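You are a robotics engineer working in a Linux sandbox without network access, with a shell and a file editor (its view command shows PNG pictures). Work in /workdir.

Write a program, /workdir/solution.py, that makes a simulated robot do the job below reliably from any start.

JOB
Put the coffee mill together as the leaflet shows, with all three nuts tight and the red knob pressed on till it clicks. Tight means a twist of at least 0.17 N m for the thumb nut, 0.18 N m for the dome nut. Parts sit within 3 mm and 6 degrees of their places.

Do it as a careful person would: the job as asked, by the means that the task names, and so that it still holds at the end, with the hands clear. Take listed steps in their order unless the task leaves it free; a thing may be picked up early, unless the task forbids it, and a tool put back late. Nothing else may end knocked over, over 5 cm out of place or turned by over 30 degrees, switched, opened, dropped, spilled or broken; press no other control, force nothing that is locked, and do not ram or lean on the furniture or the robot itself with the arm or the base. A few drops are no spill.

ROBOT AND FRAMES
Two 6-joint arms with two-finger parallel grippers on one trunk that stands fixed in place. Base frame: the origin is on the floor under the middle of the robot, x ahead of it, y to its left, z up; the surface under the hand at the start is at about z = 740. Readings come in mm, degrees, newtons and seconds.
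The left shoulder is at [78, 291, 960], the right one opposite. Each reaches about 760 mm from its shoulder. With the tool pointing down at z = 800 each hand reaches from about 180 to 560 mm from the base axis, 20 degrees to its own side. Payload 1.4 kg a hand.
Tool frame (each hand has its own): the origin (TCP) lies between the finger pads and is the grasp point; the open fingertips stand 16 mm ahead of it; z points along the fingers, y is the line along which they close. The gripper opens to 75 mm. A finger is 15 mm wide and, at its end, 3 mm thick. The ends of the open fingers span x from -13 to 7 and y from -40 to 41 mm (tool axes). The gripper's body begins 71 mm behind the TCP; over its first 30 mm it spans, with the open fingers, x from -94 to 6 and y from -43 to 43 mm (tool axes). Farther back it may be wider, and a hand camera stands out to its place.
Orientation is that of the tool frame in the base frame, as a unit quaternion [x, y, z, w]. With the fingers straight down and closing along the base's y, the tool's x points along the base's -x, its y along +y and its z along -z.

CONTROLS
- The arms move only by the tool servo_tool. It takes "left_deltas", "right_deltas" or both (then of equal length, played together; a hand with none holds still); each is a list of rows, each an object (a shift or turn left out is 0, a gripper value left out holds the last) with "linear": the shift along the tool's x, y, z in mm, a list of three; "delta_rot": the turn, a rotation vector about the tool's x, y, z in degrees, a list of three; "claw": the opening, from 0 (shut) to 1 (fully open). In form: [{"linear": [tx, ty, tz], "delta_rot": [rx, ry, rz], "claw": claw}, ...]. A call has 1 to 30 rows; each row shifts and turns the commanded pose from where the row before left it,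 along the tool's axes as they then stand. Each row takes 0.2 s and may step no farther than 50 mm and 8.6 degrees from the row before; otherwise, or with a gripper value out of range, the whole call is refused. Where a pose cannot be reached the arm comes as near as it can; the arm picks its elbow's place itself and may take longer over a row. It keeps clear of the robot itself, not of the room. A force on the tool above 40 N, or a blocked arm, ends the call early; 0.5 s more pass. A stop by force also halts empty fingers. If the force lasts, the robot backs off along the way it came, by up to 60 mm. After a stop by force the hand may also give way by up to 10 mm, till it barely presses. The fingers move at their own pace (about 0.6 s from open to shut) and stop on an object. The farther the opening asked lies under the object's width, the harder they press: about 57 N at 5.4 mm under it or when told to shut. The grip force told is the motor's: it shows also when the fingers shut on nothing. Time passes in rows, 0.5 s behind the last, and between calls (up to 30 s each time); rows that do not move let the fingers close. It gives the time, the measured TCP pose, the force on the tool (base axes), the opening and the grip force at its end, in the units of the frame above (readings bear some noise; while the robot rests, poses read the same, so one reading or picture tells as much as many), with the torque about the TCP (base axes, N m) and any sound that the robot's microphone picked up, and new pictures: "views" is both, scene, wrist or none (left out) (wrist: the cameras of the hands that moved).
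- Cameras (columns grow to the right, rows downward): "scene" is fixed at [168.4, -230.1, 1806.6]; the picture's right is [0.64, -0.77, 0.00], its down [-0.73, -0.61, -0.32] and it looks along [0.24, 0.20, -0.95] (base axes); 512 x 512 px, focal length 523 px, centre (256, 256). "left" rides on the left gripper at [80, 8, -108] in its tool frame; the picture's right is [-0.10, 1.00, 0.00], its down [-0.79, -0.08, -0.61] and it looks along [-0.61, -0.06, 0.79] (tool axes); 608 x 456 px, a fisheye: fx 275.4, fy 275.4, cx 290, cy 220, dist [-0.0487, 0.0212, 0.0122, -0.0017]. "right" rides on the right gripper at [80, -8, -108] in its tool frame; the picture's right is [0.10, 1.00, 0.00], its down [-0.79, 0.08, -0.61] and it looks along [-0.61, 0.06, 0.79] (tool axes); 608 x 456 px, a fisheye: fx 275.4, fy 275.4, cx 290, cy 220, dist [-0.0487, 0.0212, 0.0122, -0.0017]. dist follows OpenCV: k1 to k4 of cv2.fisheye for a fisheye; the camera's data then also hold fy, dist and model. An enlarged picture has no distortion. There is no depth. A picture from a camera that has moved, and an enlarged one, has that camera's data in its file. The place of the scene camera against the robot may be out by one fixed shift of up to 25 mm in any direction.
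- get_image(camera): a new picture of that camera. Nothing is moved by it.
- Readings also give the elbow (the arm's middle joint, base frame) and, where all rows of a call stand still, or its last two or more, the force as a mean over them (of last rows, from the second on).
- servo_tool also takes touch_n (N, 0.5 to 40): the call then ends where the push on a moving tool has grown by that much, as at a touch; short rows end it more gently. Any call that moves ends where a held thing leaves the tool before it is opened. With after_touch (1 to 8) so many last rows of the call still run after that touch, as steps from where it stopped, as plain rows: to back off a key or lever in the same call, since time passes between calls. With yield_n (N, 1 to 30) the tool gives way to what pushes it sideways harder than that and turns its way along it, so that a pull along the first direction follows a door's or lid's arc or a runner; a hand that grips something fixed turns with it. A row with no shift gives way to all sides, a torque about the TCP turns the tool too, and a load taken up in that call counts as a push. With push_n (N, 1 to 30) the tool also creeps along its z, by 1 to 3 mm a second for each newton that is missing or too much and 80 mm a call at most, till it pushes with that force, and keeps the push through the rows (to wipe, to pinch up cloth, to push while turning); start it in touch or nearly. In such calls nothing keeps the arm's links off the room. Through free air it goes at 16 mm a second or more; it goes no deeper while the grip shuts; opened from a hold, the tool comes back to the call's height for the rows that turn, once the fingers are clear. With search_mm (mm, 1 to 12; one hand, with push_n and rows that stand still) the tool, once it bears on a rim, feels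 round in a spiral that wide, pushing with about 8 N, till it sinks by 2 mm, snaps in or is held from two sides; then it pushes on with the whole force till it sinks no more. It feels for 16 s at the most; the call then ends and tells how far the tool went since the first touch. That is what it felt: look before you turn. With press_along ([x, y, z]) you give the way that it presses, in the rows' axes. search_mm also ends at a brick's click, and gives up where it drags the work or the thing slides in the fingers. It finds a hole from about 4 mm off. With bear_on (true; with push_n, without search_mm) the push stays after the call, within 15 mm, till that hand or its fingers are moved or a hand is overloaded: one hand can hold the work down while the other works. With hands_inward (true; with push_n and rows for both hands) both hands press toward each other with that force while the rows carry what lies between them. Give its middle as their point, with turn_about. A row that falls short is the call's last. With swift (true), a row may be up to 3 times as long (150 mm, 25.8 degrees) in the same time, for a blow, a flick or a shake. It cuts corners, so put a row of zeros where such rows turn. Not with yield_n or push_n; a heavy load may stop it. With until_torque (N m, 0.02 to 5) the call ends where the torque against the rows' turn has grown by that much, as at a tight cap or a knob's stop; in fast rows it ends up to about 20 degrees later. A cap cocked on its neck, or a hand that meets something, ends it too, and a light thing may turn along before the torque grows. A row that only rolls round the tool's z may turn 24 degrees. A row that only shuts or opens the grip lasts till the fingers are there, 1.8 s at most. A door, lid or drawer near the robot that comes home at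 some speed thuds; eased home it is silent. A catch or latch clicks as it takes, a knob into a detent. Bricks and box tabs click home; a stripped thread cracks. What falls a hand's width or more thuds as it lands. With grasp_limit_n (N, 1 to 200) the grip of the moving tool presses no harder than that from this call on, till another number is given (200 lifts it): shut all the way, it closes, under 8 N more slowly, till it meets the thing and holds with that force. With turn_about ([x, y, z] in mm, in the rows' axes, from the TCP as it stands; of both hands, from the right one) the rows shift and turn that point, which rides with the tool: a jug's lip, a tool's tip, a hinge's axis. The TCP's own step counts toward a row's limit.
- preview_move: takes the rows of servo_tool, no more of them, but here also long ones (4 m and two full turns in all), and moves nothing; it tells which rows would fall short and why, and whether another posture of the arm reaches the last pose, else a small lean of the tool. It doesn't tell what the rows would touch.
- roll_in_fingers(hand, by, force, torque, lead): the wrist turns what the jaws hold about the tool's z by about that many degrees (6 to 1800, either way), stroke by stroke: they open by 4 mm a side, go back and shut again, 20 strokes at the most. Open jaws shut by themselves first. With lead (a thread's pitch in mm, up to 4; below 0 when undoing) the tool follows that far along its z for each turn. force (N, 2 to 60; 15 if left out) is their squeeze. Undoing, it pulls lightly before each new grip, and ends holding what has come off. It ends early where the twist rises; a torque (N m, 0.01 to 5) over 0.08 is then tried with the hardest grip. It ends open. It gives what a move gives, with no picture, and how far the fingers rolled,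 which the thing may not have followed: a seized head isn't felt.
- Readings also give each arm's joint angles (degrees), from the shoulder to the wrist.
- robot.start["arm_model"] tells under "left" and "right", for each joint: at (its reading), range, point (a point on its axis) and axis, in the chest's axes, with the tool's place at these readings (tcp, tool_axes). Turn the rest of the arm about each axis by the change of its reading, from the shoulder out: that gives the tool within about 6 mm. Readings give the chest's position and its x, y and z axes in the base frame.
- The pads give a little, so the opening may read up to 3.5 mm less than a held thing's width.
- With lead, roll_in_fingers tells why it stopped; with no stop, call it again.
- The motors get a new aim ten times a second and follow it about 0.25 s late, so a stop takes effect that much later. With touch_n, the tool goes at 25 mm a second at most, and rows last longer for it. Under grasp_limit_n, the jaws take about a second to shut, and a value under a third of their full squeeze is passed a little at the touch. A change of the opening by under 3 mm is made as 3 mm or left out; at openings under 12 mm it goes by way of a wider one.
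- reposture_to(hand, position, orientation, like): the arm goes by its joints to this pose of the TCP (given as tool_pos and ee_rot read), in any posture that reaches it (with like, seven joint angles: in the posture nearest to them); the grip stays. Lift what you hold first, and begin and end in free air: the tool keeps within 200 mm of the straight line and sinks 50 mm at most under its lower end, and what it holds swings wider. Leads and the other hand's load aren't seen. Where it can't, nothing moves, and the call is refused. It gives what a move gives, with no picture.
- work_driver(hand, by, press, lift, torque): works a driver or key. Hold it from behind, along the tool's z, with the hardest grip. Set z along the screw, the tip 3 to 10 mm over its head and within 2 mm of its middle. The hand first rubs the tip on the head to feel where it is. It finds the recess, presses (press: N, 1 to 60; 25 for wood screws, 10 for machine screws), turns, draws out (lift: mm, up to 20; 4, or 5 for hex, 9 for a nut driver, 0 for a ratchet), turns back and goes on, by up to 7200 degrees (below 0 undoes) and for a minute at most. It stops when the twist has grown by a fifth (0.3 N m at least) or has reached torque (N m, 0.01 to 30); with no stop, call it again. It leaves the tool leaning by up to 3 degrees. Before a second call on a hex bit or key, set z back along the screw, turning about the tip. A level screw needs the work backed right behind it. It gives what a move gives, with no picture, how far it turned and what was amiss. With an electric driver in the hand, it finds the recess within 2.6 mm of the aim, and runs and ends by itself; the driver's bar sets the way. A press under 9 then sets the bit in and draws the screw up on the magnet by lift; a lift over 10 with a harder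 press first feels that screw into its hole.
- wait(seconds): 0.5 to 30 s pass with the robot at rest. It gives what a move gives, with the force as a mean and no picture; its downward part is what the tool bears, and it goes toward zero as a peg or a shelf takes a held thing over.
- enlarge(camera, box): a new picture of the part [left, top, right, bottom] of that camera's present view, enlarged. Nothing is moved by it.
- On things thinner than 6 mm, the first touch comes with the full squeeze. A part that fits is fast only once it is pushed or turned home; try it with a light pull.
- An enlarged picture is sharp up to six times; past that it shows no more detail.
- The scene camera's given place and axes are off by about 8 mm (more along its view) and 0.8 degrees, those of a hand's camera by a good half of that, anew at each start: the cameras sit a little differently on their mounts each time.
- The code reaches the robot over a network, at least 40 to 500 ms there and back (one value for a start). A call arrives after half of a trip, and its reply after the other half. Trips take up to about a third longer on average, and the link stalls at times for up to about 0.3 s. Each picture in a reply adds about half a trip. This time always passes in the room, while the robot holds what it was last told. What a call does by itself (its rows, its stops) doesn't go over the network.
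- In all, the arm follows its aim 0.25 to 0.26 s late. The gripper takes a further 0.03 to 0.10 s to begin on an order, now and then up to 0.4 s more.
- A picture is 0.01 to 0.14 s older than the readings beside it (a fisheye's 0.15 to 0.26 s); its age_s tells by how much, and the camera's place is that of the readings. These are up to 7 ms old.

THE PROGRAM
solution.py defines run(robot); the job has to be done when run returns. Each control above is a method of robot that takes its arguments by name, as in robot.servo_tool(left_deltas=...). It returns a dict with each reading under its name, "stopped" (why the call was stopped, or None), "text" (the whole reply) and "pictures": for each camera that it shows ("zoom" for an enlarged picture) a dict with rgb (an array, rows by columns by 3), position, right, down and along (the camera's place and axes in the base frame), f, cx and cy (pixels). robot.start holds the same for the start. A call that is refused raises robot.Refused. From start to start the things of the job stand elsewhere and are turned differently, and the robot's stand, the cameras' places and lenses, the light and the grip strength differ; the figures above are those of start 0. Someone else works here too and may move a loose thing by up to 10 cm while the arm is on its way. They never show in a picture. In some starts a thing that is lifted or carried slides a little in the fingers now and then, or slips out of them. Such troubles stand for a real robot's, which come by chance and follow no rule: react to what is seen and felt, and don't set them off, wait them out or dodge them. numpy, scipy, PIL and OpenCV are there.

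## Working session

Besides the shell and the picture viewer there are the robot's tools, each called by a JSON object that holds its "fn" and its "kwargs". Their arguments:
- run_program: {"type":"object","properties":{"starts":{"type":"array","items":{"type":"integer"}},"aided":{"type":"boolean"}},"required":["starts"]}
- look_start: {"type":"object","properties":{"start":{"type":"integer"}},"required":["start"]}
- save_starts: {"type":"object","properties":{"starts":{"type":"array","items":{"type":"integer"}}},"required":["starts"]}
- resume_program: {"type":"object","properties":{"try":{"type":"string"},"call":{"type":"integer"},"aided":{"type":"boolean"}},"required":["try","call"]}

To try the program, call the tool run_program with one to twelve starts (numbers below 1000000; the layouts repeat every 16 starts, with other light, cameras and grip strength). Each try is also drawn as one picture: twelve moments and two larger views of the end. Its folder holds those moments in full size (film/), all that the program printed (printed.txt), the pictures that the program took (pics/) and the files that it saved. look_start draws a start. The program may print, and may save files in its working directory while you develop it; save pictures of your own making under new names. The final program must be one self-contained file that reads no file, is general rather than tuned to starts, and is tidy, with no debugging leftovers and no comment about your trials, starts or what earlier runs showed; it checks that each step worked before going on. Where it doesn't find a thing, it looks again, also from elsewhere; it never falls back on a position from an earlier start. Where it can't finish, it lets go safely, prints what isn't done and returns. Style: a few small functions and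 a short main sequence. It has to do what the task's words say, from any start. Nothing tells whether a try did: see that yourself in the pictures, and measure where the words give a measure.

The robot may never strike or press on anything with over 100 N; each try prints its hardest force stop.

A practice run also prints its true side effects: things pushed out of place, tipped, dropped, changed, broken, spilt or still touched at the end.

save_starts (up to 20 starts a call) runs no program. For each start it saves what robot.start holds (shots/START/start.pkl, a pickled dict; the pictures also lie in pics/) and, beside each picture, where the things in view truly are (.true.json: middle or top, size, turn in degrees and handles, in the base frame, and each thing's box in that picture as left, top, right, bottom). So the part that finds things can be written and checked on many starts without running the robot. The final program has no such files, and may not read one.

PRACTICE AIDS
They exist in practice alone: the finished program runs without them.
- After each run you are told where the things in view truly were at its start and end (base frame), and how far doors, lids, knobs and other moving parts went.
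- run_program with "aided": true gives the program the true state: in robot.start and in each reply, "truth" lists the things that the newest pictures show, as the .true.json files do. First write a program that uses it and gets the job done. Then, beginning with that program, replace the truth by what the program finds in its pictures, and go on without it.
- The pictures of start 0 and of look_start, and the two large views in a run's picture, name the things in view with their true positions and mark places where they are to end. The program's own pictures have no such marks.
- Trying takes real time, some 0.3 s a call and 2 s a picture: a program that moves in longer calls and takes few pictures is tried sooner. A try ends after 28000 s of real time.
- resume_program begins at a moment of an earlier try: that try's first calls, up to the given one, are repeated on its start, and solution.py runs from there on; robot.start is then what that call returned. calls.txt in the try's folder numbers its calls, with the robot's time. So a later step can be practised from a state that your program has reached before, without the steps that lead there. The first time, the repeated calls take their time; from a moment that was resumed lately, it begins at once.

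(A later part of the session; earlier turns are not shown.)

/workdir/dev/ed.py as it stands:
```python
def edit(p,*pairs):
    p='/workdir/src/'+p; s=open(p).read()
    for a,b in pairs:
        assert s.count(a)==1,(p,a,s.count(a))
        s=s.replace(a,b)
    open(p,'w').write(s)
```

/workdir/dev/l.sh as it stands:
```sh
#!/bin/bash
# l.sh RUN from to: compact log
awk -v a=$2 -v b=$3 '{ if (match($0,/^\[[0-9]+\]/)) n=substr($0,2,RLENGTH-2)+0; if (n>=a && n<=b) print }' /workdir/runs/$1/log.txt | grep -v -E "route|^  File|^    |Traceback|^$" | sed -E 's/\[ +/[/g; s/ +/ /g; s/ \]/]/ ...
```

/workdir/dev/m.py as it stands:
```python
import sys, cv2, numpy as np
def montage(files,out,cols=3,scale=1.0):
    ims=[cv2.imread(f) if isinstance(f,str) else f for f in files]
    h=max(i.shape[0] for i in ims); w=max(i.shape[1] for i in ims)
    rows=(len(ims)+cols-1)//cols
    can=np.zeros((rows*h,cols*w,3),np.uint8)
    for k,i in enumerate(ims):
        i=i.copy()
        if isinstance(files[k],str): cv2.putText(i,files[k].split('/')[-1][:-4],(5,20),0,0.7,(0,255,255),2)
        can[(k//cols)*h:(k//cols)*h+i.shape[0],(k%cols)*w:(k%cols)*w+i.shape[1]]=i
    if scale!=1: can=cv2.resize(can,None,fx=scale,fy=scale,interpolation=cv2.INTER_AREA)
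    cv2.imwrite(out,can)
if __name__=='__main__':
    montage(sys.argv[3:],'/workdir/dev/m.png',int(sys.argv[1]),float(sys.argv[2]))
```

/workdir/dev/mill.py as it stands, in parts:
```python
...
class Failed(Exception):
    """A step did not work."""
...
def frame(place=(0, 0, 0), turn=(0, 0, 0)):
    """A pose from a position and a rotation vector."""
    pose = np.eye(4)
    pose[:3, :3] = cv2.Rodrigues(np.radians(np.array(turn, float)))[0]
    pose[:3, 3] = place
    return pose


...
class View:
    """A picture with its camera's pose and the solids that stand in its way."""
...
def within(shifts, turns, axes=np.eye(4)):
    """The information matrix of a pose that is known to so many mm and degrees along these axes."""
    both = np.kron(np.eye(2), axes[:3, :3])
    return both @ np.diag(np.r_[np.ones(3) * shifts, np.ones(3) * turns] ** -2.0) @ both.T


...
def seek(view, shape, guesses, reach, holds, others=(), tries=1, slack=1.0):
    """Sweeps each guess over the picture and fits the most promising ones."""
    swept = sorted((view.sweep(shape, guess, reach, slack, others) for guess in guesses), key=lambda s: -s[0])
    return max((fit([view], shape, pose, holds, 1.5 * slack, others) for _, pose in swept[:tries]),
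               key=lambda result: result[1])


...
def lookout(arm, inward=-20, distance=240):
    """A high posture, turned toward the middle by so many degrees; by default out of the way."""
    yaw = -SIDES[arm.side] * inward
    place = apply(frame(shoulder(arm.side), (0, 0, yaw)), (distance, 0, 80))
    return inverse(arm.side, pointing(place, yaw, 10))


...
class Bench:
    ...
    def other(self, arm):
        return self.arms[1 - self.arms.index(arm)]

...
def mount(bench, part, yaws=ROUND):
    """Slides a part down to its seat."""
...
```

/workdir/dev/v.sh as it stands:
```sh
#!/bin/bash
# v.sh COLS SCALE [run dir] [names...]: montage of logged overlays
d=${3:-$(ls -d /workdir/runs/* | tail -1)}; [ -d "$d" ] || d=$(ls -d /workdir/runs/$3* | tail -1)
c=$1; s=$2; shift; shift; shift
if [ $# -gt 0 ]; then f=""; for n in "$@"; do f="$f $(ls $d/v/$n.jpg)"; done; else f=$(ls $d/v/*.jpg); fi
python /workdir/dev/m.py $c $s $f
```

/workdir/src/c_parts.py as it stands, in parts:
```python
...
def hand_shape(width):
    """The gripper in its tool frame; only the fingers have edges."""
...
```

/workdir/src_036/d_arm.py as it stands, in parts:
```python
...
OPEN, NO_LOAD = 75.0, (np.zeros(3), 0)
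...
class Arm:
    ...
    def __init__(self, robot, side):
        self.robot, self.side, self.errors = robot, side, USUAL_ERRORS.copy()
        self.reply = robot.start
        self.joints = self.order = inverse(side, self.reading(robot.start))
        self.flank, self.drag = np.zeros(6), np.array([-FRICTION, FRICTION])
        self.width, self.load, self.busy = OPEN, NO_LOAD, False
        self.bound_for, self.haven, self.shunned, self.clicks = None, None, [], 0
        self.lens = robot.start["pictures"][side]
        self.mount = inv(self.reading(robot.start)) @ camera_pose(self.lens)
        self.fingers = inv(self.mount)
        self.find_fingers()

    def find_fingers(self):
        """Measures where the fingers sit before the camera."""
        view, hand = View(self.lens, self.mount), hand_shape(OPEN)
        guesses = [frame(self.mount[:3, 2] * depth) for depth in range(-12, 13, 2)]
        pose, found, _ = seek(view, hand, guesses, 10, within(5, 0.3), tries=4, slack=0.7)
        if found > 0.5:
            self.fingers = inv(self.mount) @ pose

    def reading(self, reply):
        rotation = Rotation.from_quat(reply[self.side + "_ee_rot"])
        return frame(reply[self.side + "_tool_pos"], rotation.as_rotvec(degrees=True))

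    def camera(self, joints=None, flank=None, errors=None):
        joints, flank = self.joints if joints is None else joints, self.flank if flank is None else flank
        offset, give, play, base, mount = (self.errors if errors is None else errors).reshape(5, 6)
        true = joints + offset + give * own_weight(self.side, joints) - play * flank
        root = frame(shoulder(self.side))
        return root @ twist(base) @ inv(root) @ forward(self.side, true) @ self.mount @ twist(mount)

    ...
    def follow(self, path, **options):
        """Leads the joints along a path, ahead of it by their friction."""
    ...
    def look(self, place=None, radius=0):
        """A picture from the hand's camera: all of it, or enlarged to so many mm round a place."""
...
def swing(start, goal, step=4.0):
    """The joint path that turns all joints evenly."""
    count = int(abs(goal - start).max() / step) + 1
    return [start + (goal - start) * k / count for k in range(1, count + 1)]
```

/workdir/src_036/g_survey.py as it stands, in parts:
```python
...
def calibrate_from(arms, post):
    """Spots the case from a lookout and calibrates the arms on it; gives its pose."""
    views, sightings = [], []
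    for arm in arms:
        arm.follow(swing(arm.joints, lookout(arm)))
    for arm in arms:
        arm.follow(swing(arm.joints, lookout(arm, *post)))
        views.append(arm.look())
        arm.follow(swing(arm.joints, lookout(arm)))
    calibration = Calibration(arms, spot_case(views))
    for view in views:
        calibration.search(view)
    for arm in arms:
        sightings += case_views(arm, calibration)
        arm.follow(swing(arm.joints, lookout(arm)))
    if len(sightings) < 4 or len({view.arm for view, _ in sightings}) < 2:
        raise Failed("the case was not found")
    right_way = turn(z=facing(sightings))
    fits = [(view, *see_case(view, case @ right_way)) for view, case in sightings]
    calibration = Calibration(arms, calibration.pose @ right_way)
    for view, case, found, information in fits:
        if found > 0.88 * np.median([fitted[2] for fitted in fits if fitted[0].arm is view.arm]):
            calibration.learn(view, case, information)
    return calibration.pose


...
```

```bash
cd /workdir/dev; python - <<'E'
from ed import edit
edit('d_arm.py',('''        self.fingers = inv(self.mount)
        self.find_fingers()

    def find_fingers(self):
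        """Measures where the fingers sit before the camera."""
        view, hand = View(self.lens, self.mount), hand_shape(OPEN)
        guesses = [frame(self.mount[:3, 2] * depth) for depth in range(-12, 13, 2)]
        pose, found, _ = seek(view, hand, guesses, 10, within(5, 0.3), tries=4, slack=0.7)
        if found > 0.5:
            self.fingers = inv(self.mount) @ pose
''','''        self.fingers = inv(self.mount)

    def find_fingers(self, views):
        """Measures where the open fingers sit before the camera, in pictures with different backgrounds."""
        views = [View(self.lens | {"rgb": rgb}, self.mount) for rgb in [self.lens["rgb"]] + [view.rgb for view in views]]
        hand, holds = hand_shape(OPEN), within(5, 0.3)
        guesses = [frame(self.mount[:3, 2] * depth) for depth in range(-14, 15, 2)]
        poses = [seek(view, hand, guesses, 12, holds, tries=15, slack=0.7)[0] for view in views]
        pose, found, _ = max((fit(views, hand, pose, holds) for pose in poses), key=lambda result: result[1])
        log("fingers", self.side, found, pose[:3, 3], [round(norm(other[:3, 3] - pose[:3, 3]), 1) for other in poses])
        if found < 0.6:
            raise Failed("the fingers are not to be seen")
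        self.fingers = inv(self.mount) @ pose
'''))
edit('g_survey.py',('''        arm.follow(swing(arm.joints, lookout(arm, *post)))
        views.append(arm.look())
        arm.follow(swing(arm.joints, lookout(arm)))
''','''        for joints in (lookout(arm), lookout(arm, 5, 300), lookout(arm, *post)):
            arm.follow(swing(arm.joints, joints))
            views.append(arm.look())
        arm.follow(swing(arm.joints, lookout(arm)))
        arm.find_fingers(views[-3:])
    views = views[2::3]
'''))
E
W=170 ./l.sh 036_start22 860 1100
```

```text
[862] locate collar #203 0.88 d[-0.2 0.7 0.4 0.2 0.1 -0.1] at [464.6 -139.9 740.2] lean 0.2
[864] shut collar 32.6 [-0.19 -0.04 -0.7 -0.18 -0.37 0.07]
[866] refit collar #204 0.86 d[-0.3 -0 -0.1 -0.1 0 -0] at [463.3 -140.1 759.6] lean 0.3
[868] refit mill #205 0.87 d[-1.7 1.5 -0.1 0.4 -0.3 -0] at [328.5 92 739.3] lean 0.4
[868] base spindle #206 0.84 d[0.4 0.3 -0 -0.3 0.4 4.7] at [329.1 91.5 820.2] lean 0.4
[868] refit collar #207 0.94 d[0.2 0.5 -0.4 0.1 -0 0] at [325.7 89.3 939.1] lean 0.1
[868] miss [-3.37 -1.42 36.94 -0.48 -0.09 -4.87]
[874] refit mill #208 0.81 d[0.9 -1.5 0.3 0.1 0.2 -0.1] at [327.5 93.2 739.6] lean 0.2
[874] base spindle #209 0.86 d[0.2 0.1 -0 -0.1 0.2 2] at [327.7 92.7 820.5] lean 0.6
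[874] refit collar #210 0.94 d[0.1 0.1 -0.1 0.1 -0 0] at [329.3 91.1 935.7] lean 0.4
[874] miss [1.93 -0.42 33.24 -0.35 -0.14 -0.81]
[877] refit mill #211 0.85 d[0.3 0.2 -0.7 0 -0.1 0.2] at [327.2 92.8 738.9] lean 0.3
[877] base spindle #212 0.87 d[0.2 -0.2 -0 0.2 0.2 0.8] at [327.6 92.5 819.7] lean 0.8
[877] refit collar #213 0.95 d[0 0.1 -0.1 0 0 0] at [327.7 91.9 937] lean 0.7
[877] miss [0.68 0.83 35.26 -0.11 0.48 -3.82]
[881] refit mill #214 0.84 d[-0.1 0.5 0.7 0.1 0.1 -0] at [327.6 92.3 739.6] lean 0.1
[881] base spindle #215 0.91 d[0.1 0.1 -0 -0.1 0.1 0] at [327.8 92 820.5] lean 0.8
[881] refit collar #216 0.95 d[-0 -0.1 0 0 -0 -0] at [326.8 90.5 934.9] lean 0.7
[881] miss [-0.37 -0.07 32.42 0.01 0.32 -0.38]
[882] lower 24 [-0.69 -0.86 27.33 0.15 0.14 -0.19]
[883] lower 13.33 [0.34 -1.15 12.22 -0.1 0.06 -0.26]
[884] lower -2 [0.61 -0.48 -2.23 0.04 0.13 -0.09]
[888] refit mill #217 0.85 d[0.5 -0.9 0 -0 -0.1 -0.1] at [326.8 93 739.6] lean 0.1
[888] base spindle #218 0.84 d[0.2 -0 -0 0 0.2 -1.5] at [327 92.8 820.4] lean 1.0
[888] mounted collar #219 0.85 d[-0.6 0.5 1.3 -1 0.3 -1.5] at [326.8 91.6 901.6] lean 0.3 [0.05 0.23 -0.89 -1.18 0.43 -0.09]
== checkpoint 9 888
== done collar clock None
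[890] refit mill #220 0.77 d[1.2 -1.5 -0.6 -0.1 0.1 0.6] at [325.2 94.2 739] lean 0.2
[890] base spindle #221 0.85 d[-0.2 -0.2 -0 0.3 -0.2 -0.6] at [325.5 93.8 819.8] lean 1.0
[890] square square #222 0.84 d[0 -0 -0 0 0 -0.1] at [325.5 93.8 819.8] lean 1.0
[890] fetch crank left 8.0
[895] locate crank #223 0.87 d[-3.6 0.8 -1.5 -0.2 0.2 0.4] at [292.3 -69.6 739.4] lean 0.3
[901] locate crank #224 0.78 d[2.8 -0.8 -0.4 -0.1 0 -0.4] at [290.9 -72 739] lean 0.3
[910] shut crank 20.3 [4.14 0.15 -2.99 0.16 0.23 -0.07]
[912] refit crank #225 0.85 d[1.1 0.5 -0.4 -0.5 -0.2 -1.4] at [289.2 -74 757.3] lean 1.3
[914] refit mill #226 0.90 d[-1 0.2 1.3 -0.1 0.2 -0.8] at [326.5 94.5 740.4] lean 0.4
[914] base spindle #227 0.64 d[-0.1 0 -0 -0 -0.1 -1.2] at [326.5 93.9 821.1] lean 1.1
[914] refit crank #228 0.88 d[0 0 0 -0 0 0] at [323.5 88.4 932.4] lean 1.2
[914] miss [3.74 -1.73 18.32 -1.14 0.16 1.8]
[925] refit mill #229 0.92 d[-0.9 -0 0.1 -0 -0 0.2] at [327.3 94.8 740.5] lean 0.4
[925] base spindle #230 0.34 d[0 0.1 0 -0.1 0 -0.8] at [327.4 94.2 821.3] lean 1.1
[925] refit crank #231 0.87 d[0.1 0 -0.4 -0.1 -0 0] at [325.5 92.2 930.8] lean 1.8
[925] miss [0.17 -0.76 16.56 -0.64 0.84 0.08]
[930] refit mill #232 0.92 d[0.2 -0.3 -0.8 -0 0 0.1] at [327 95 739.7] lean 0.4
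[930] base spindle #233 0.72 d[-0 0.2 -0 -0.2 -0 -1.4] at [327.1 94.4 820.5] lean 1.1
[930] refit crank #234 0.88 d[0.1 0 -0.2 -0 -0.2 0] at [326.2 92.2 937.2] lean 1.0
[930] miss [0.23 0.07 23.72 0.18 -0.15 0.66]
[931] lower 13 [0.44 0.78 7.82 -0.26 0.19 -0.13]
[937] lower -2 [-0.32 0.93 -2.37 -0.03 0.28 -0.16]
[941] refit mill #235 0.91 d[-0.5 0.3 -0.3 0.1 0.1 0.1] at [327.7 94.9 739.4] lean 0.4
[941] base spindle #236 0.76 d[-0.1 0.1 -0 -0.1 -0.1 0.2] at [327.6 94.3 820.1] lean 0.9
[941] mounted crank #237 0.52 d[0.8 1.8 -3.4 -0.3 6.6 3.5] at [326.9 93.3 912.1] lean 7.8 [-0.4 -0.06 -1.06 -0.2 6.96 3.12]
Held up: the crank is not on the mill.
[941] !! the crank is not on the mill <assemble mount_crank leave see>
[948] case case #238 0.90 d[1 1.2 -0.6 -0.4 -0 -0.3] at [327.1 93.7 739.4] lean 0.4
[950] refit mill #239 0.91 d[-1.1 0.7 0.6 0.1 0.1 0.3] at [328.5 93.2 740] lean 0.3
[950] base spindle #240 0.66 d[0.1 0 0 -0 0.1 0.1] at [328.6 92.7 820.8] lean 0.9
[950] mounted crank #241 0.40 d[0.2 0.5 -2.3 -0.1 5.2 1.9] at [328 92.3 912.8] lean 6.3 [-1.01 -0.18 -1.02 -0 5.43 1.39]
[952] refit mill #242 0.89 d[0.1 0.2 0.8 0.1 -0 -0.2] at [328.5 93 740.8] lean 0.2
[952] base spindle #243 0.81 d[-0.2 -0.3 -0 0.3 -0.2 0.4] at [328.6 92.5 821.5] lean 0.8
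[952] mounted crank #244 0.48 d[-0.2 -0.2 7.2 0.7 -1 2.2] at [327.2 91.5 918.6] lean 1.1 [0.06 -0.36 4.08 0.5 -0.57 1.38]
[1006] inspected crank #245 0.57 d[0 -0 0 -0 -0 -0] at [426.8 413 739.8] lean 0.0 [320 400 740]
[1008] inspected crank #246 0.48 d[-0 -0 -0 -0 0 -0] at [468.9 407.9 764.4] lean 179.9 [386.3 411.54 740]
[1010] inspected crank #247 0.45 d[-0 -0 0 -0 -0 -0] at [365.4 406 740.1] lean 0.1 [370 400 740]
[1012] inspected crank #248 0.45 d[0 0 0 0 0 0] at [477.2 407.2 764.6] lean 179.9 [405.62 410.19 740]
[1014] inspected crank #249 0.46 d[0 0 0 0 0 -0] at [182.4 396.1 764.5] lean 179.9 [270 400 740]
[1016] inspected crank #250 0.58 d[0 -0 0 -0 -0 -0] at [201.3 397.4 764.3] lean 179.8 [222.85 395.44 740]
[1018] inspected crank #251 0.48 d[0 -0 0 -0 -0 0] at [547.1 415.4 750.9] lean 90.1 [420 400 740]
[1026] inspected crank #252 0.49 d[0 -0 0 -0 0 0] at [199.7 400.6 764.3] lean 180.0 [220 400 740]
[1030] inspected crank #253 0.47 d[0 0 -0 -0 -0 0] at [393.6 413.8 740.1] lean 0.0 [470 400 740]
[1032] inspected crank #254 0.46 d[-0 0 -0 0 -0 0] at [503 408 764.4] lean 180.0 [434.08 411.49 740]
[1034] inspected crank #255 0.47 d[0 0 0 -0 -0 0] at [672.9 296.3 764.1] lean 179.9 [620 300 740]
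[1042] inspected crank #256 0.48 d[0 -0 -0 -0 0 0] at [645.5 401.6 764.5] lean 179.9 [520 400 740]
[1044] inspected crank #257 0.49 d[-0 -0 -0 0 0 0] at [519.3 408.7 764.4] lean 179.7 [605.19 405.61 740]
[1054] refit mill #258 0.91 d[-1.5 -1.7 -1.1 -0 -0.1 0.6] at [329.3 95.1 739.7] lean 0.2
[1054] base spindle #259 0.59 d[-0.4 0.2 -0 -0.2 -0.4 0.5] at [329.5 94.6 820.4] lean 0.3
[1054] mounted crank #260 0.41 d[-0.5 0.3 -1.3 0.1 5.4 1.9] at [329 95 913.7] lean 6.5 [-0.74 -0.13 0.28 0.18 6.25 0.6]
[1056] refit mill #261 0.83 d[1.4 1.6 1.1 -0.2 0.2 -0.4] at [328.6 93.4 740.8] lean 0.5
[1056] base spindle #262 0.47 d[0.1 -0.2 -0 0.2 0.1 0.3] at [328.6 92.6 821.5] lean 0.8
[1056] mounted crank #263 0.49 d[-0.8 -0.4 7.3 0.8 -1.3 2.1] at [327.2 91.7 918.5] lean 1.1 [0.06 -0.37 4.04 0.51 -0.53 0.46]
[1056] fetch crank left 0.0
[1060] refit mill #264 0.88 d[2 1 -1.1 0.3 -0.2 -0.1] at [326.9 91.3 739.6] lean 0.1
[1060] base spindle #265 0.61 d[0.1 -0 -0 0 0.1 -0] at [327.1 91.1 820.4] lean 0.6
[1060] mounted crank #266 0.67 d[0.7 3 -5.9 -0.7 1.6 3.1] at [326.5 90.4 912.6] lean 1.3 [0.36 0.36 -0.7 -0.27 1 3.54]
[1064] refit mill #267 0.89 d[-1.9 -0.9 0.6 0.1 -0.2 0.4] at [328.3 92.6 740.3] lean 0.3
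[1064] base spindle #268 0.45 d[-0 0 0 -0 -0 -0] at [328.7 92.6 821] lean 0.4
[1064] mounted crank #269 0.78 d[1 1 -3 -0 5.3 1.1] at [328.6 92.1 914.1] lean 6.3 [0.42 0.53 0.06 -0.45 6.29 4.62]
[1069] shut crank 20.6 [0.23 -0 -0.78 0.21 0.51 0.17]
[1071] refit crank #270 0.87 d[-1.3 -0.5 -2.1 -0.1 -0.1 0.4] at [326.5 94.7 949.1] lean 6.7
[1073] refit mill #271 0.84 d[1.1 0.5 -0.4 0.1 0.1 -0.4] at [327.5 91.7 739.9] lean 0.2
[1073] base spindle #272 0.72 d[0.2 0.2 -0 -0.2 0.2 0.6] at [327.8 91.8 820.6] lean 0.3
[1073] refit crank #273 0.89 d[0 0.1 -0.2 0.1 0.3 0.2] at [330.7 91.7 941.4] lean 1.2
[1073] miss [-0.38 3.51 27.78 0.84 0.3 -0.07]
[1084] refit mill #274 0.93 d[-0.3 -0.2 0.2 -0 0 0.1] at [327.8 92 740.1] lean 0.2
[1084] base spindle #275 0.83 d[-0 -0.1 -0 0.1 -0 -0.1] at [328 92.1 820.8] lean 0.4
[1084] refit crank #276 0.90 d[0 0.1 -0.1 -0.1 0.2 0.1] at [327.6 91.4 935.5] lean 0.5
[1084] miss [0.24 0.33 21.74 -0.02 0.06 -2.3]
[1085] lower 13 [0.45 1.25 11.88 0.18 -0.04 0.1]
[1088] lower -2 [0.17 0.76 -1.41 0.34 -0.14 0.23]
[1092] refit mill #277 0.92 d[0 -0 -0.5 -0 0 0.1] at [327.8 92.1 739.6] lean 0.1
[1092] base spindle #278 0.85 d[0.3 0.1 -0 -0.2 0.3 0.1] at [328 92.1 820.3] lean 0.6
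[1092] mounted crank #279 0.56 d[0.9 1.5 0.8 -0.1 0.7 2.9] at [327.5 90.7 913.2] lean 1.0 [0.46 -0.04 -0.05 0.35 0.23 3]
Held up: the crank is not on the mill.
[1092] !! the crank is not on the mill <assemble mount_crank leave see>
[1100] case case #280 0.94 d[0.2 -1.9 -0.2 -0.6 -0.1 -0] at [326.8 94.3 739.8] lean 0.6
```

```bash
cd /workdir/dev; ./v.sh 3 0.7 036_start22 237 241 244 266 269 279
```

```text
(no output)
```

View /workdir/dev/m.png

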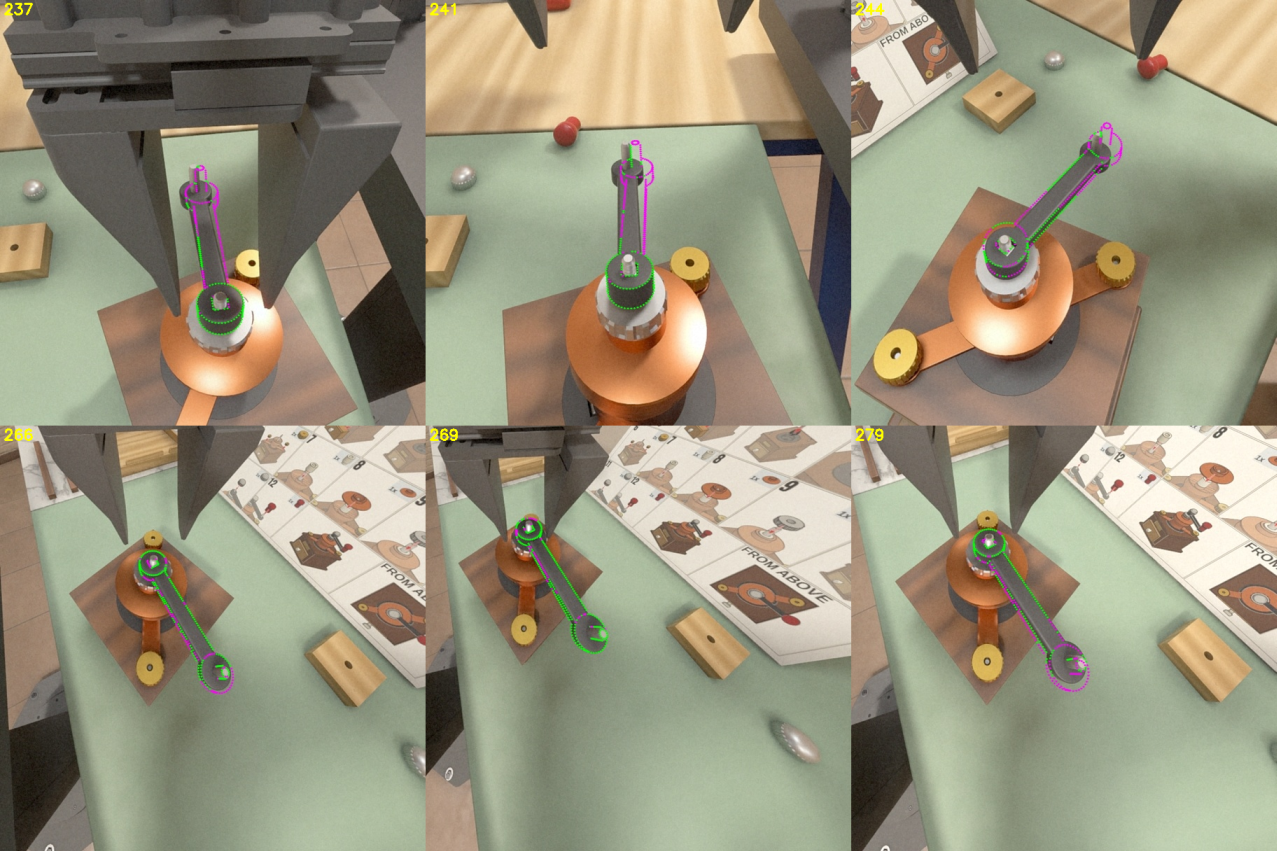

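```bash
cd /workdir/dev; W=170 ./l.sh 036_start27 985 1010; echo; W=170 ./l.sh 036_start24 1385 1430; echo;  W=170 ./l.sh 036_start20 925 1030
```

```text
[988] refit mill #252 0.88 d[-0.3 0.1 -0.6 -0.2 -0 0.1] at [269.3 -23.6 739.4] lean 0.2
[988] base spindle #253 0.63 d[0.1 -0.1 -0 0.1 0.1 0.9] at [269.5 -23.7 818.1] lean 0.4
[988] refit crank #254 0.81 d[-0 0 0.1 -0.1 -0 -0] at [270.9 -24.5 934.8] lean 0.2
[988] miss [-0.27 0.96 23.67 0.5 -0.19 -0.89]
[989] lower 13 [-1.24 0.96 14.89 0.17 0.27 0.32]
[992] lower -2 [-0.28 0.57 0.3 0.15 0.22 -0.11]
[996] refit mill #255 0.81 d[0.1 -0.3 -0.3 -0.2 0 -0] at [269.4 -24.1 739.1] lean 0.3
[996] base spindle #256 0.91 d[-0 -0 0 0 -0 -0] at [269.7 -24 817.8] lean 0.2
[996] mounted crank #257 0.44 d[0.7 -0.2 -5.5 0.1 6.2 0.5] at [270.1 -23.6 910] lean 6.5 [-0.64 0.04 -0.81 0.23 6.38 0.36]
Held up: the crank is not on the mill.
[996] !! the crank is not on the mill <assemble mount_crank leave see>
[1003] case case #258 0.93 d[0.6 0.3 -0.4 -0.5 -0.1 0] at [270.1 -24.2 739.6] lean 0.5
[1005] refit mill #259 0.78 d[0.3 0.5 1 0.6 0.2 0] at [270 -23 740.5] lean 0.2
[1005] base spindle #260 0.98 d[0.2 0.1 -0 -0.1 0.2 0] at [270.2 -23.2 819.2] lean 0.6
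[1005] mounted crank #261 0.53 d[1.1 0 -4.4 0 6.1 0.6] at [270.7 -23.6 912.5] lean 6.6 [-0.51 0.02 0.27 0.25 6.11 0.5]
[1007] refit mill #262 0.86 d[-0.4 0.2 0.2 -0.2 -0.1 0.2] at [269.7 -23.1 740.7] lean 0.1
[1007] base spindle #263 0.96 d[0 -0.1 -0 0.1 0 0] at [269.7 -23 819.4] lean 0.4
[1007] mounted crank #264 0.50 d[1 -0.2 -4.1 0.3 6 0.5] at [269.9 -23.1 913] lean 6.5 [-0.6 0.02 0.55 0.45 6.05 0.38]

[1385] shut knob 26.0 [-0.1 -0.32 0.83 0.19 -0.49 -0.07]
[1387] refit knob #435 0.81 d[0.1 0.9 -0.1 -0.3 0.3 -0] at [264.3 -207 769.2] lean 77.4
[1390] refit knob #436 0.83 d[0 0.7 0.6 -0.4 0 -0] at [310 90.1 778.2] lean 78.1
[1397] locate knob #437 0.78 d[3.4 0.3 -6.4 -0.2 0.6 0.1] at [306.6 95.1 748.4] lean 77.9
[1397] fetch knob right 48.0
[1401] locate knob #438 0.94 d[-0 0.2 -2.8 0 0.2 0] at [304.7 97.1 748] lean 77.9
[1407] locate knob #439 0.95 d[0.3 0.2 1.5 -0 4.4 0.9] at [304.8 95.3 748.5] lean 77.9
[1413] shut knob 26.4 [-0.06 -0.32 -0.3 0.03 0.81 -0.16]
[1415] refit knob #440 0.92 d[-0.1 0.8 -0.5 0.1 0.1 0] at [302.8 94.7 764.4] lean 78.0
[1418] refit mill #441 0.91 d[-0.3 -0.7 1 0.1 -0 -0.1] at [260.5 -70.3 740.7] lean 0.4
[1418] base crank #442 0.37 d[-0.8 0.2 0 0 -0 0.2] at [261.5 -69.8 912.7] lean 0.4 [0 0.02 0 -0 -0 -0] 2.61569268725659
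Held up: the crank is not to be seen.
[1418] !! the crank is not to be seen <assemble mount_knob __init__ look find see_spindle see_crank>
[1422] carry knob right 30.89 30.78 [250 87.5 740] 0.0
[1424] refit knob #443 0.97 d[0.1 -0 -1.1 -0.1 -0 0] at [251.5 87.4 765.2] lean 0.1
[1430] locate knob #444 0.99 d[-0.2 1.9 -1.9 -0 -0 0.1] at [251.9 87.3 738.1] lean 0.0

[928] shut knob 26.2 [1.01 0.07 0.44 0.53 0.16 -0.08]
[930] refit knob #275 0.97 d[-0.5 -0.6 0.9 0.1 0.2 -0] at [652.7 -335.5 769.8] lean 78.4
[933] refit mill #276 0.81 d[-1.3 -0.1 2.5 -0.1 0.2 -0.4] at [288.5 17.1 741.5] lean 0.1
[933] base crank #277 0.96 d[-0.7 0.2 0.4 0 -0 0.1] at [288.3 16.7 913.5] lean 0.1 [-0.01 -0.17 0.04 0.01 -0 0] -0.025661646169809055
[933] refit knob #278 0.99 d[-0 -0.1 -0.2 -0 0 0] at [267.7 -61.3 944] lean 0.3
[933] miss [-2.35 0.4 22.45 -0.06 0.15 -0.03]
[940] refit mill #279 0.90 d[-0.7 -0.6 0.3 0 0.2 0.1] at [288.2 18.1 741.7] lean 0.3
[940] base crank #280 0.95 d[-0 0.1 0 0 -0 0.1] at [287.9 17.2 913.8] lean 0.3 [-0.05 -0.15 0.07 0.01 -0 0] 0.044377670032038144
[940] refit knob #281 0.99 d[-0 0 -0.1 0 0 0] at [265.7 -61.7 941] lean 0.2
[940] miss [-0.46 0.15 19.5 0.06 -0.27 -0.01]
[941] lower 10.4 [-4.11 -0.34 13.01 -0.16 1.01 -0.01]
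[942] lower 1 [2.61 -3.82 9.16 -1.41 -0.18 0.02]
[943] lower 1 [1.79 -3.75 9.19 -1.37 0.29 0.08]
[944] lower 1 [2.09 -4.04 8.89 -1.69 0.53 0.34]
[945] lower 1 [1.47 -2.89 9.68 -1.23 0.24 -0.07]
[949] refit mill #282 0.92 d[0.5 -0.1 -0.9 0.1 0.1 -0] at [288.1 17.7 740.9] lean 0.4
[949] base crank #283 0.70 d[0 -1.3 -0 -0 0 -2.7] at [287.9 16.4 912.9] lean 0.4 [0.02 0.42 0.02 0 -0 0] -2.6563518508027157
[949] mounted knob #284 0.30 d[1.3 -0.1 -1.7 1.7 0.8 -2.7] at [261.3 -61.3 928.5] lean 1.4 [0.25 -0.1 8.05 0.45 1.06 -0.07]
Held up: the knob is not on the mill.
[949] !! the knob is not on the mill <assemble mount_knob leave see>
[956] case case #285 0.91 d[2.6 1.2 -0.9 -0.2 -0.1 -0.3] at [288.3 14.9 739.1] lean 0.2
[958] refit mill #286 0.82 d[0.8 -0.9 -0.1 0.2 0.1 0.4] at [287.5 14.5 739] lean 0.0
[958] base crank #287 0.64 d[0.3 -1.3 -0.4 -0 0 -0.5] at [286.8 14.3 910.6] lean 0.1 [0.28 -0.5 -0.39 -0.01 0.02 0] -3.1767044495008543
[958] mounted knob #288 0.70 d[2.2 -0.7 -11.5 1.4 -0.4 -0.5] at [259.9 -63.2 917.4] lean 0.2 [0.07 0 -1.35 0.2 -0.12 2.63]
[962] refit mill #289 0.82 d[-1.2 0.7 0.2 -0.1 0.1 -0.1] at [288.4 15.6 739.2] lean 0.1
[962] base crank #290 0.63 d[-0.2 -0.2 0.2 0 -0 -0.4] at [288.1 15.4 911] lean 0.1 [0.05 -0.42 -0.17 0 0 -0] -3.5553398583610503
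[962] mounted knob #291 0.40 d[-0.1 -0 3.3 -0.1 -0.2 0] at [260.6 -61.9 921] lean 0.3 [-0.02 -0.05 1.97 0.07 -0.28 2.63]
Held up: the knob is not on the mill.
[962] !! the knob is not on the mill <assemble mount_knob press_knob approach locate see>
[970] case case #292 0.92 d[1.8 -1.6 0.8 -0.5 -0.3 -0] at [285.9 14.1 740.8] lean 0.6
[972] refit mill #293 0.93 d[-2.3 0.4 -0.4 0 0.1 0.1] at [286.9 16.4 740.4] lean 0.5
[972] base crank #294 0.75 d[0.5 -0.2 0.1 -0 -0 -0.2] at [287.8 16.2 912.3] lean 0.5 [0.56 -0.44 -0.06 -0 -0.02 -0] -3.754663248394513
[972] mounted knob #295 0.67 d[0.5 0.4 2.6 -0.8 1.2 0] at [260.1 -61.2 922.1] lean 1.0 [0.17 0.18 1.27 -0.61 1.07 2.63]
[977] refit mill #296 0.83 d[1.4 2.6 -0.4 0.1 0.3 -0.1] at [289.2 14.6 739.9] lean 0.4
[977] base crank #297 0.74 d[-0.8 -0.3 0.2 0 0 0.2] at [289.4 14.5 912] lean 0.4 [-0.24 -0.85 0.13 0 -0.01 0] -3.5299809562230897
[977] mounted knob #298 0.51 d[-0.2 -0.7 -1 0.7 -1.1 0] at [261.5 -62.7 920.4] lean 0.2 [0.3 -0.29 0.31 0.14 0 2.63]
Held up: the knob is not on the mill.
[977] !! the knob is not on the mill <assemble mount_knob press_knob approach locate see>
[984] case case #299 0.93 d[-0.1 -1.5 -0.5 -0.1 -0.1 -0.1] at [287.7 15.1 739.5] lean 0.1
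[986] refit mill #300 0.84 d[0.5 -1.2 -0.3 0.2 0.1 0.4] at [286.6 15.1 739.2] lean 0.1
[986] base crank #301 0.64 d[0.5 0.7 -0.5 -0 0 0.3] at [286.1 14.8 910.8] lean 0.1 [0.27 -0.34 -0.35 -0 0.02 0] -3.2394479542342793
[986] mounted knob #302 0.70 d[-0.6 -0.3 -2.3 0.9 -1.4 0] at [259.5 -62.9 917.9] lean 0.4 [-0 0.17 -1.04 0.36 -0.26 2.63]
[990] refit mill #303 0.84 d[-1.8 1.1 0.9 -0.1 0.1 -0.1] at [288.1 16.7 740] lean 0.2
[990] base crank #304 0.60 d[-0.2 0.4 0.6 -0 -0 1.1] at [287.5 16.4 912.3] lean 0.2 [0.03 -0.72 0.27 -0 -0 -0] -2.170338787036943
[990] mounted knob #305 0.40 d[0.8 -0.1 0.5 -0.2 1.6 -0] at [261.9 -61.7 919.7] lean 1.4 [0.27 0.01 -0.57 0.08 1.31 2.63]
Held up: the knob is not on the mill.
[990] !! the knob is not on the mill <assemble mount_knob press_knob approach locate see>
[998] case case #306 0.93 d[0.5 0.7 0.7 -0.1 -0.1 -0.1] at [288.5 15.9 740.7] lean 0.1
[1000] refit mill #307 0.94 d[0.1 -0.9 -0.5 -0 0 0.2] at [287.6 16.1 740.2] lean 0.1
[1000] base crank #308 0.76 d[0.4 -0.2 -0.1 0 -0 -1.2] at [287.7 15.9 912.3] lean 0.1 [0.43 -0.09 0.12 -0 -0.02 -0] -3.3532571924941643
[1000] mounted knob #309 0.69 d[0.4 0.3 2.3 -0.8 0.8 0] at [260.8 -61.8 921.8] lean 0.6 [0.13 0.2 1.22 -0.48 0.48 2.63]
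[1004] refit mill #310 0.89 d[2.2 -0.5 0.5 -0 -0.1 -0.5] at [286.4 14.1 740.6] lean 0.2
[1004] base crank #311 0.71 d[-0.2 0.3 -0.2 0 0 0.4] at [286.7 14.1 912.5] lean 0.2 [0.23 -0.12 -0.1 0.01 -0 0] -2.923314678289787
[1004] mounted knob #312 0.63 d[-0.1 0.3 0.3 -0.7 0.1 -0] at [259.9 -63.6 922.4] lean 1.2 [-0.01 0.32 1.51 -1.14 0.6 2.64]
[1007] refit mill #313 0.95 d[-2.4 1.1 -0.3 -0.1 -0 0.5] at [288 16.1 740.3] lean 0.2
[1007] base crank #314 0.71 d[0.1 0.1 0 -0 -0 0.1] at [288.5 16.1 912.2] lean 0.2 [0.31 -0.07 -0.09 0.01 -0 0] -2.8019758726466737
[1007] mounted knob #315 0.65 d[0.1 -0 -0.4 0.1 0.1 0] at [262.6 -61.9 921.7] lean 1.2 [0.08 0.3 1.11 -1.04 0.71 2.64]
[1016] press 6 [1.42 2.35 0.66 0.3 0 -0.29] [-0.8, -0.1, 4.7] 0
[1017] press 10 [1.43 1.41 -0.34 0.1 0 -0.29] [0.5, -1.4, 8.6] 0
[1018] press 14 [1.78 -0.25 -1.41 -0.03 -0.08 -0.29] [-2.8, 3.6, 10.0] 0
[1019] press 18 [2.07 -1.27 -1.61 -0.4 -0.17 -0.05] [-0.6, -1.3, 15.5] 0
[1020] press 22 [2.64 -2.96 -3.52 -0.74 -0.32 -0.11] [0.4, -2.8, 20.4] 0
[1021] SOUND snap
[1021] press 26 [3.41 -4.3 -5.77 -1.01 -0.51 -0.19] [-2.6, -0.6, 23.0] 1
[1024] refit mill #316 0.70 d[1.6 -2 0.2 0.2 0.1 -0.3] at [285.9 15.2 740.5] lean 0.0
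[1024] base crank #317 0.77 d[0.1 -0.6 0.2 -0 -0 -1] at [285.8 14.9 912.6] lean 0.0 [0.38 0.06 0.12 -0 -0.01 -0] -3.8027843686140272
[1024] mounted knob #318 0.66 d[-0.1 -0.3 -1.2 0.3 0 0] at [258.1 -62.4 920.7] lean 1.0 [-0.06 0.13 -0.1 -0.7 0.76 2.64]
== checkpoint 12 1024
== done knob clock None
[1026] refit mill #319 0.84 d[0.7 1.5 -0.2 -0.2 -0.1 -0.2] at [287 14 740.3] lean 0.2
[1026] base crank #320 0.82 d[-0 -0.4 -0.1 0 -0 0.1] at [287 14 912.3] lean 0.2 [0.38 -0.39 -0.01 -0 -0.02 -0] -3.735240835203736
[1026] crank -3.74 3.74
[1030] refit mill #321 0.85 d[-1.8 0.9 0.4 0.1 0.4 0.4] at [288.5 15.9 740.7] lean 0.3
[1030] base crank #322 0.77 d[-0 0.3 -0.1 0 0 0.4] at [288.1 14.9 912.6] lean 0.3 [0.35 -0.38 -0.12 -0 -0 -0] -3.3525574922821884
```

```bash
cd /workdir/dev; R=/workdir/runs; python m.py 4 0.55 $R/036_start27/v/257.jpg $R/036_start27/v/261.jpg $R/036_start24/v/442.jpg $R/036_start20/v/284.jpg $R/036_start20/v/287.jpg $R/036_start20/v/288.jpg $R/036_start20/v/291.jpg $R/036_start20/v/305.jpg $R/036_start20/v/309.jpg $R/036_start20/v/315.jpg $R/036_start20/v/318.jpg $R/036_start20/v/320.jpg
```

```text
(no output)
```

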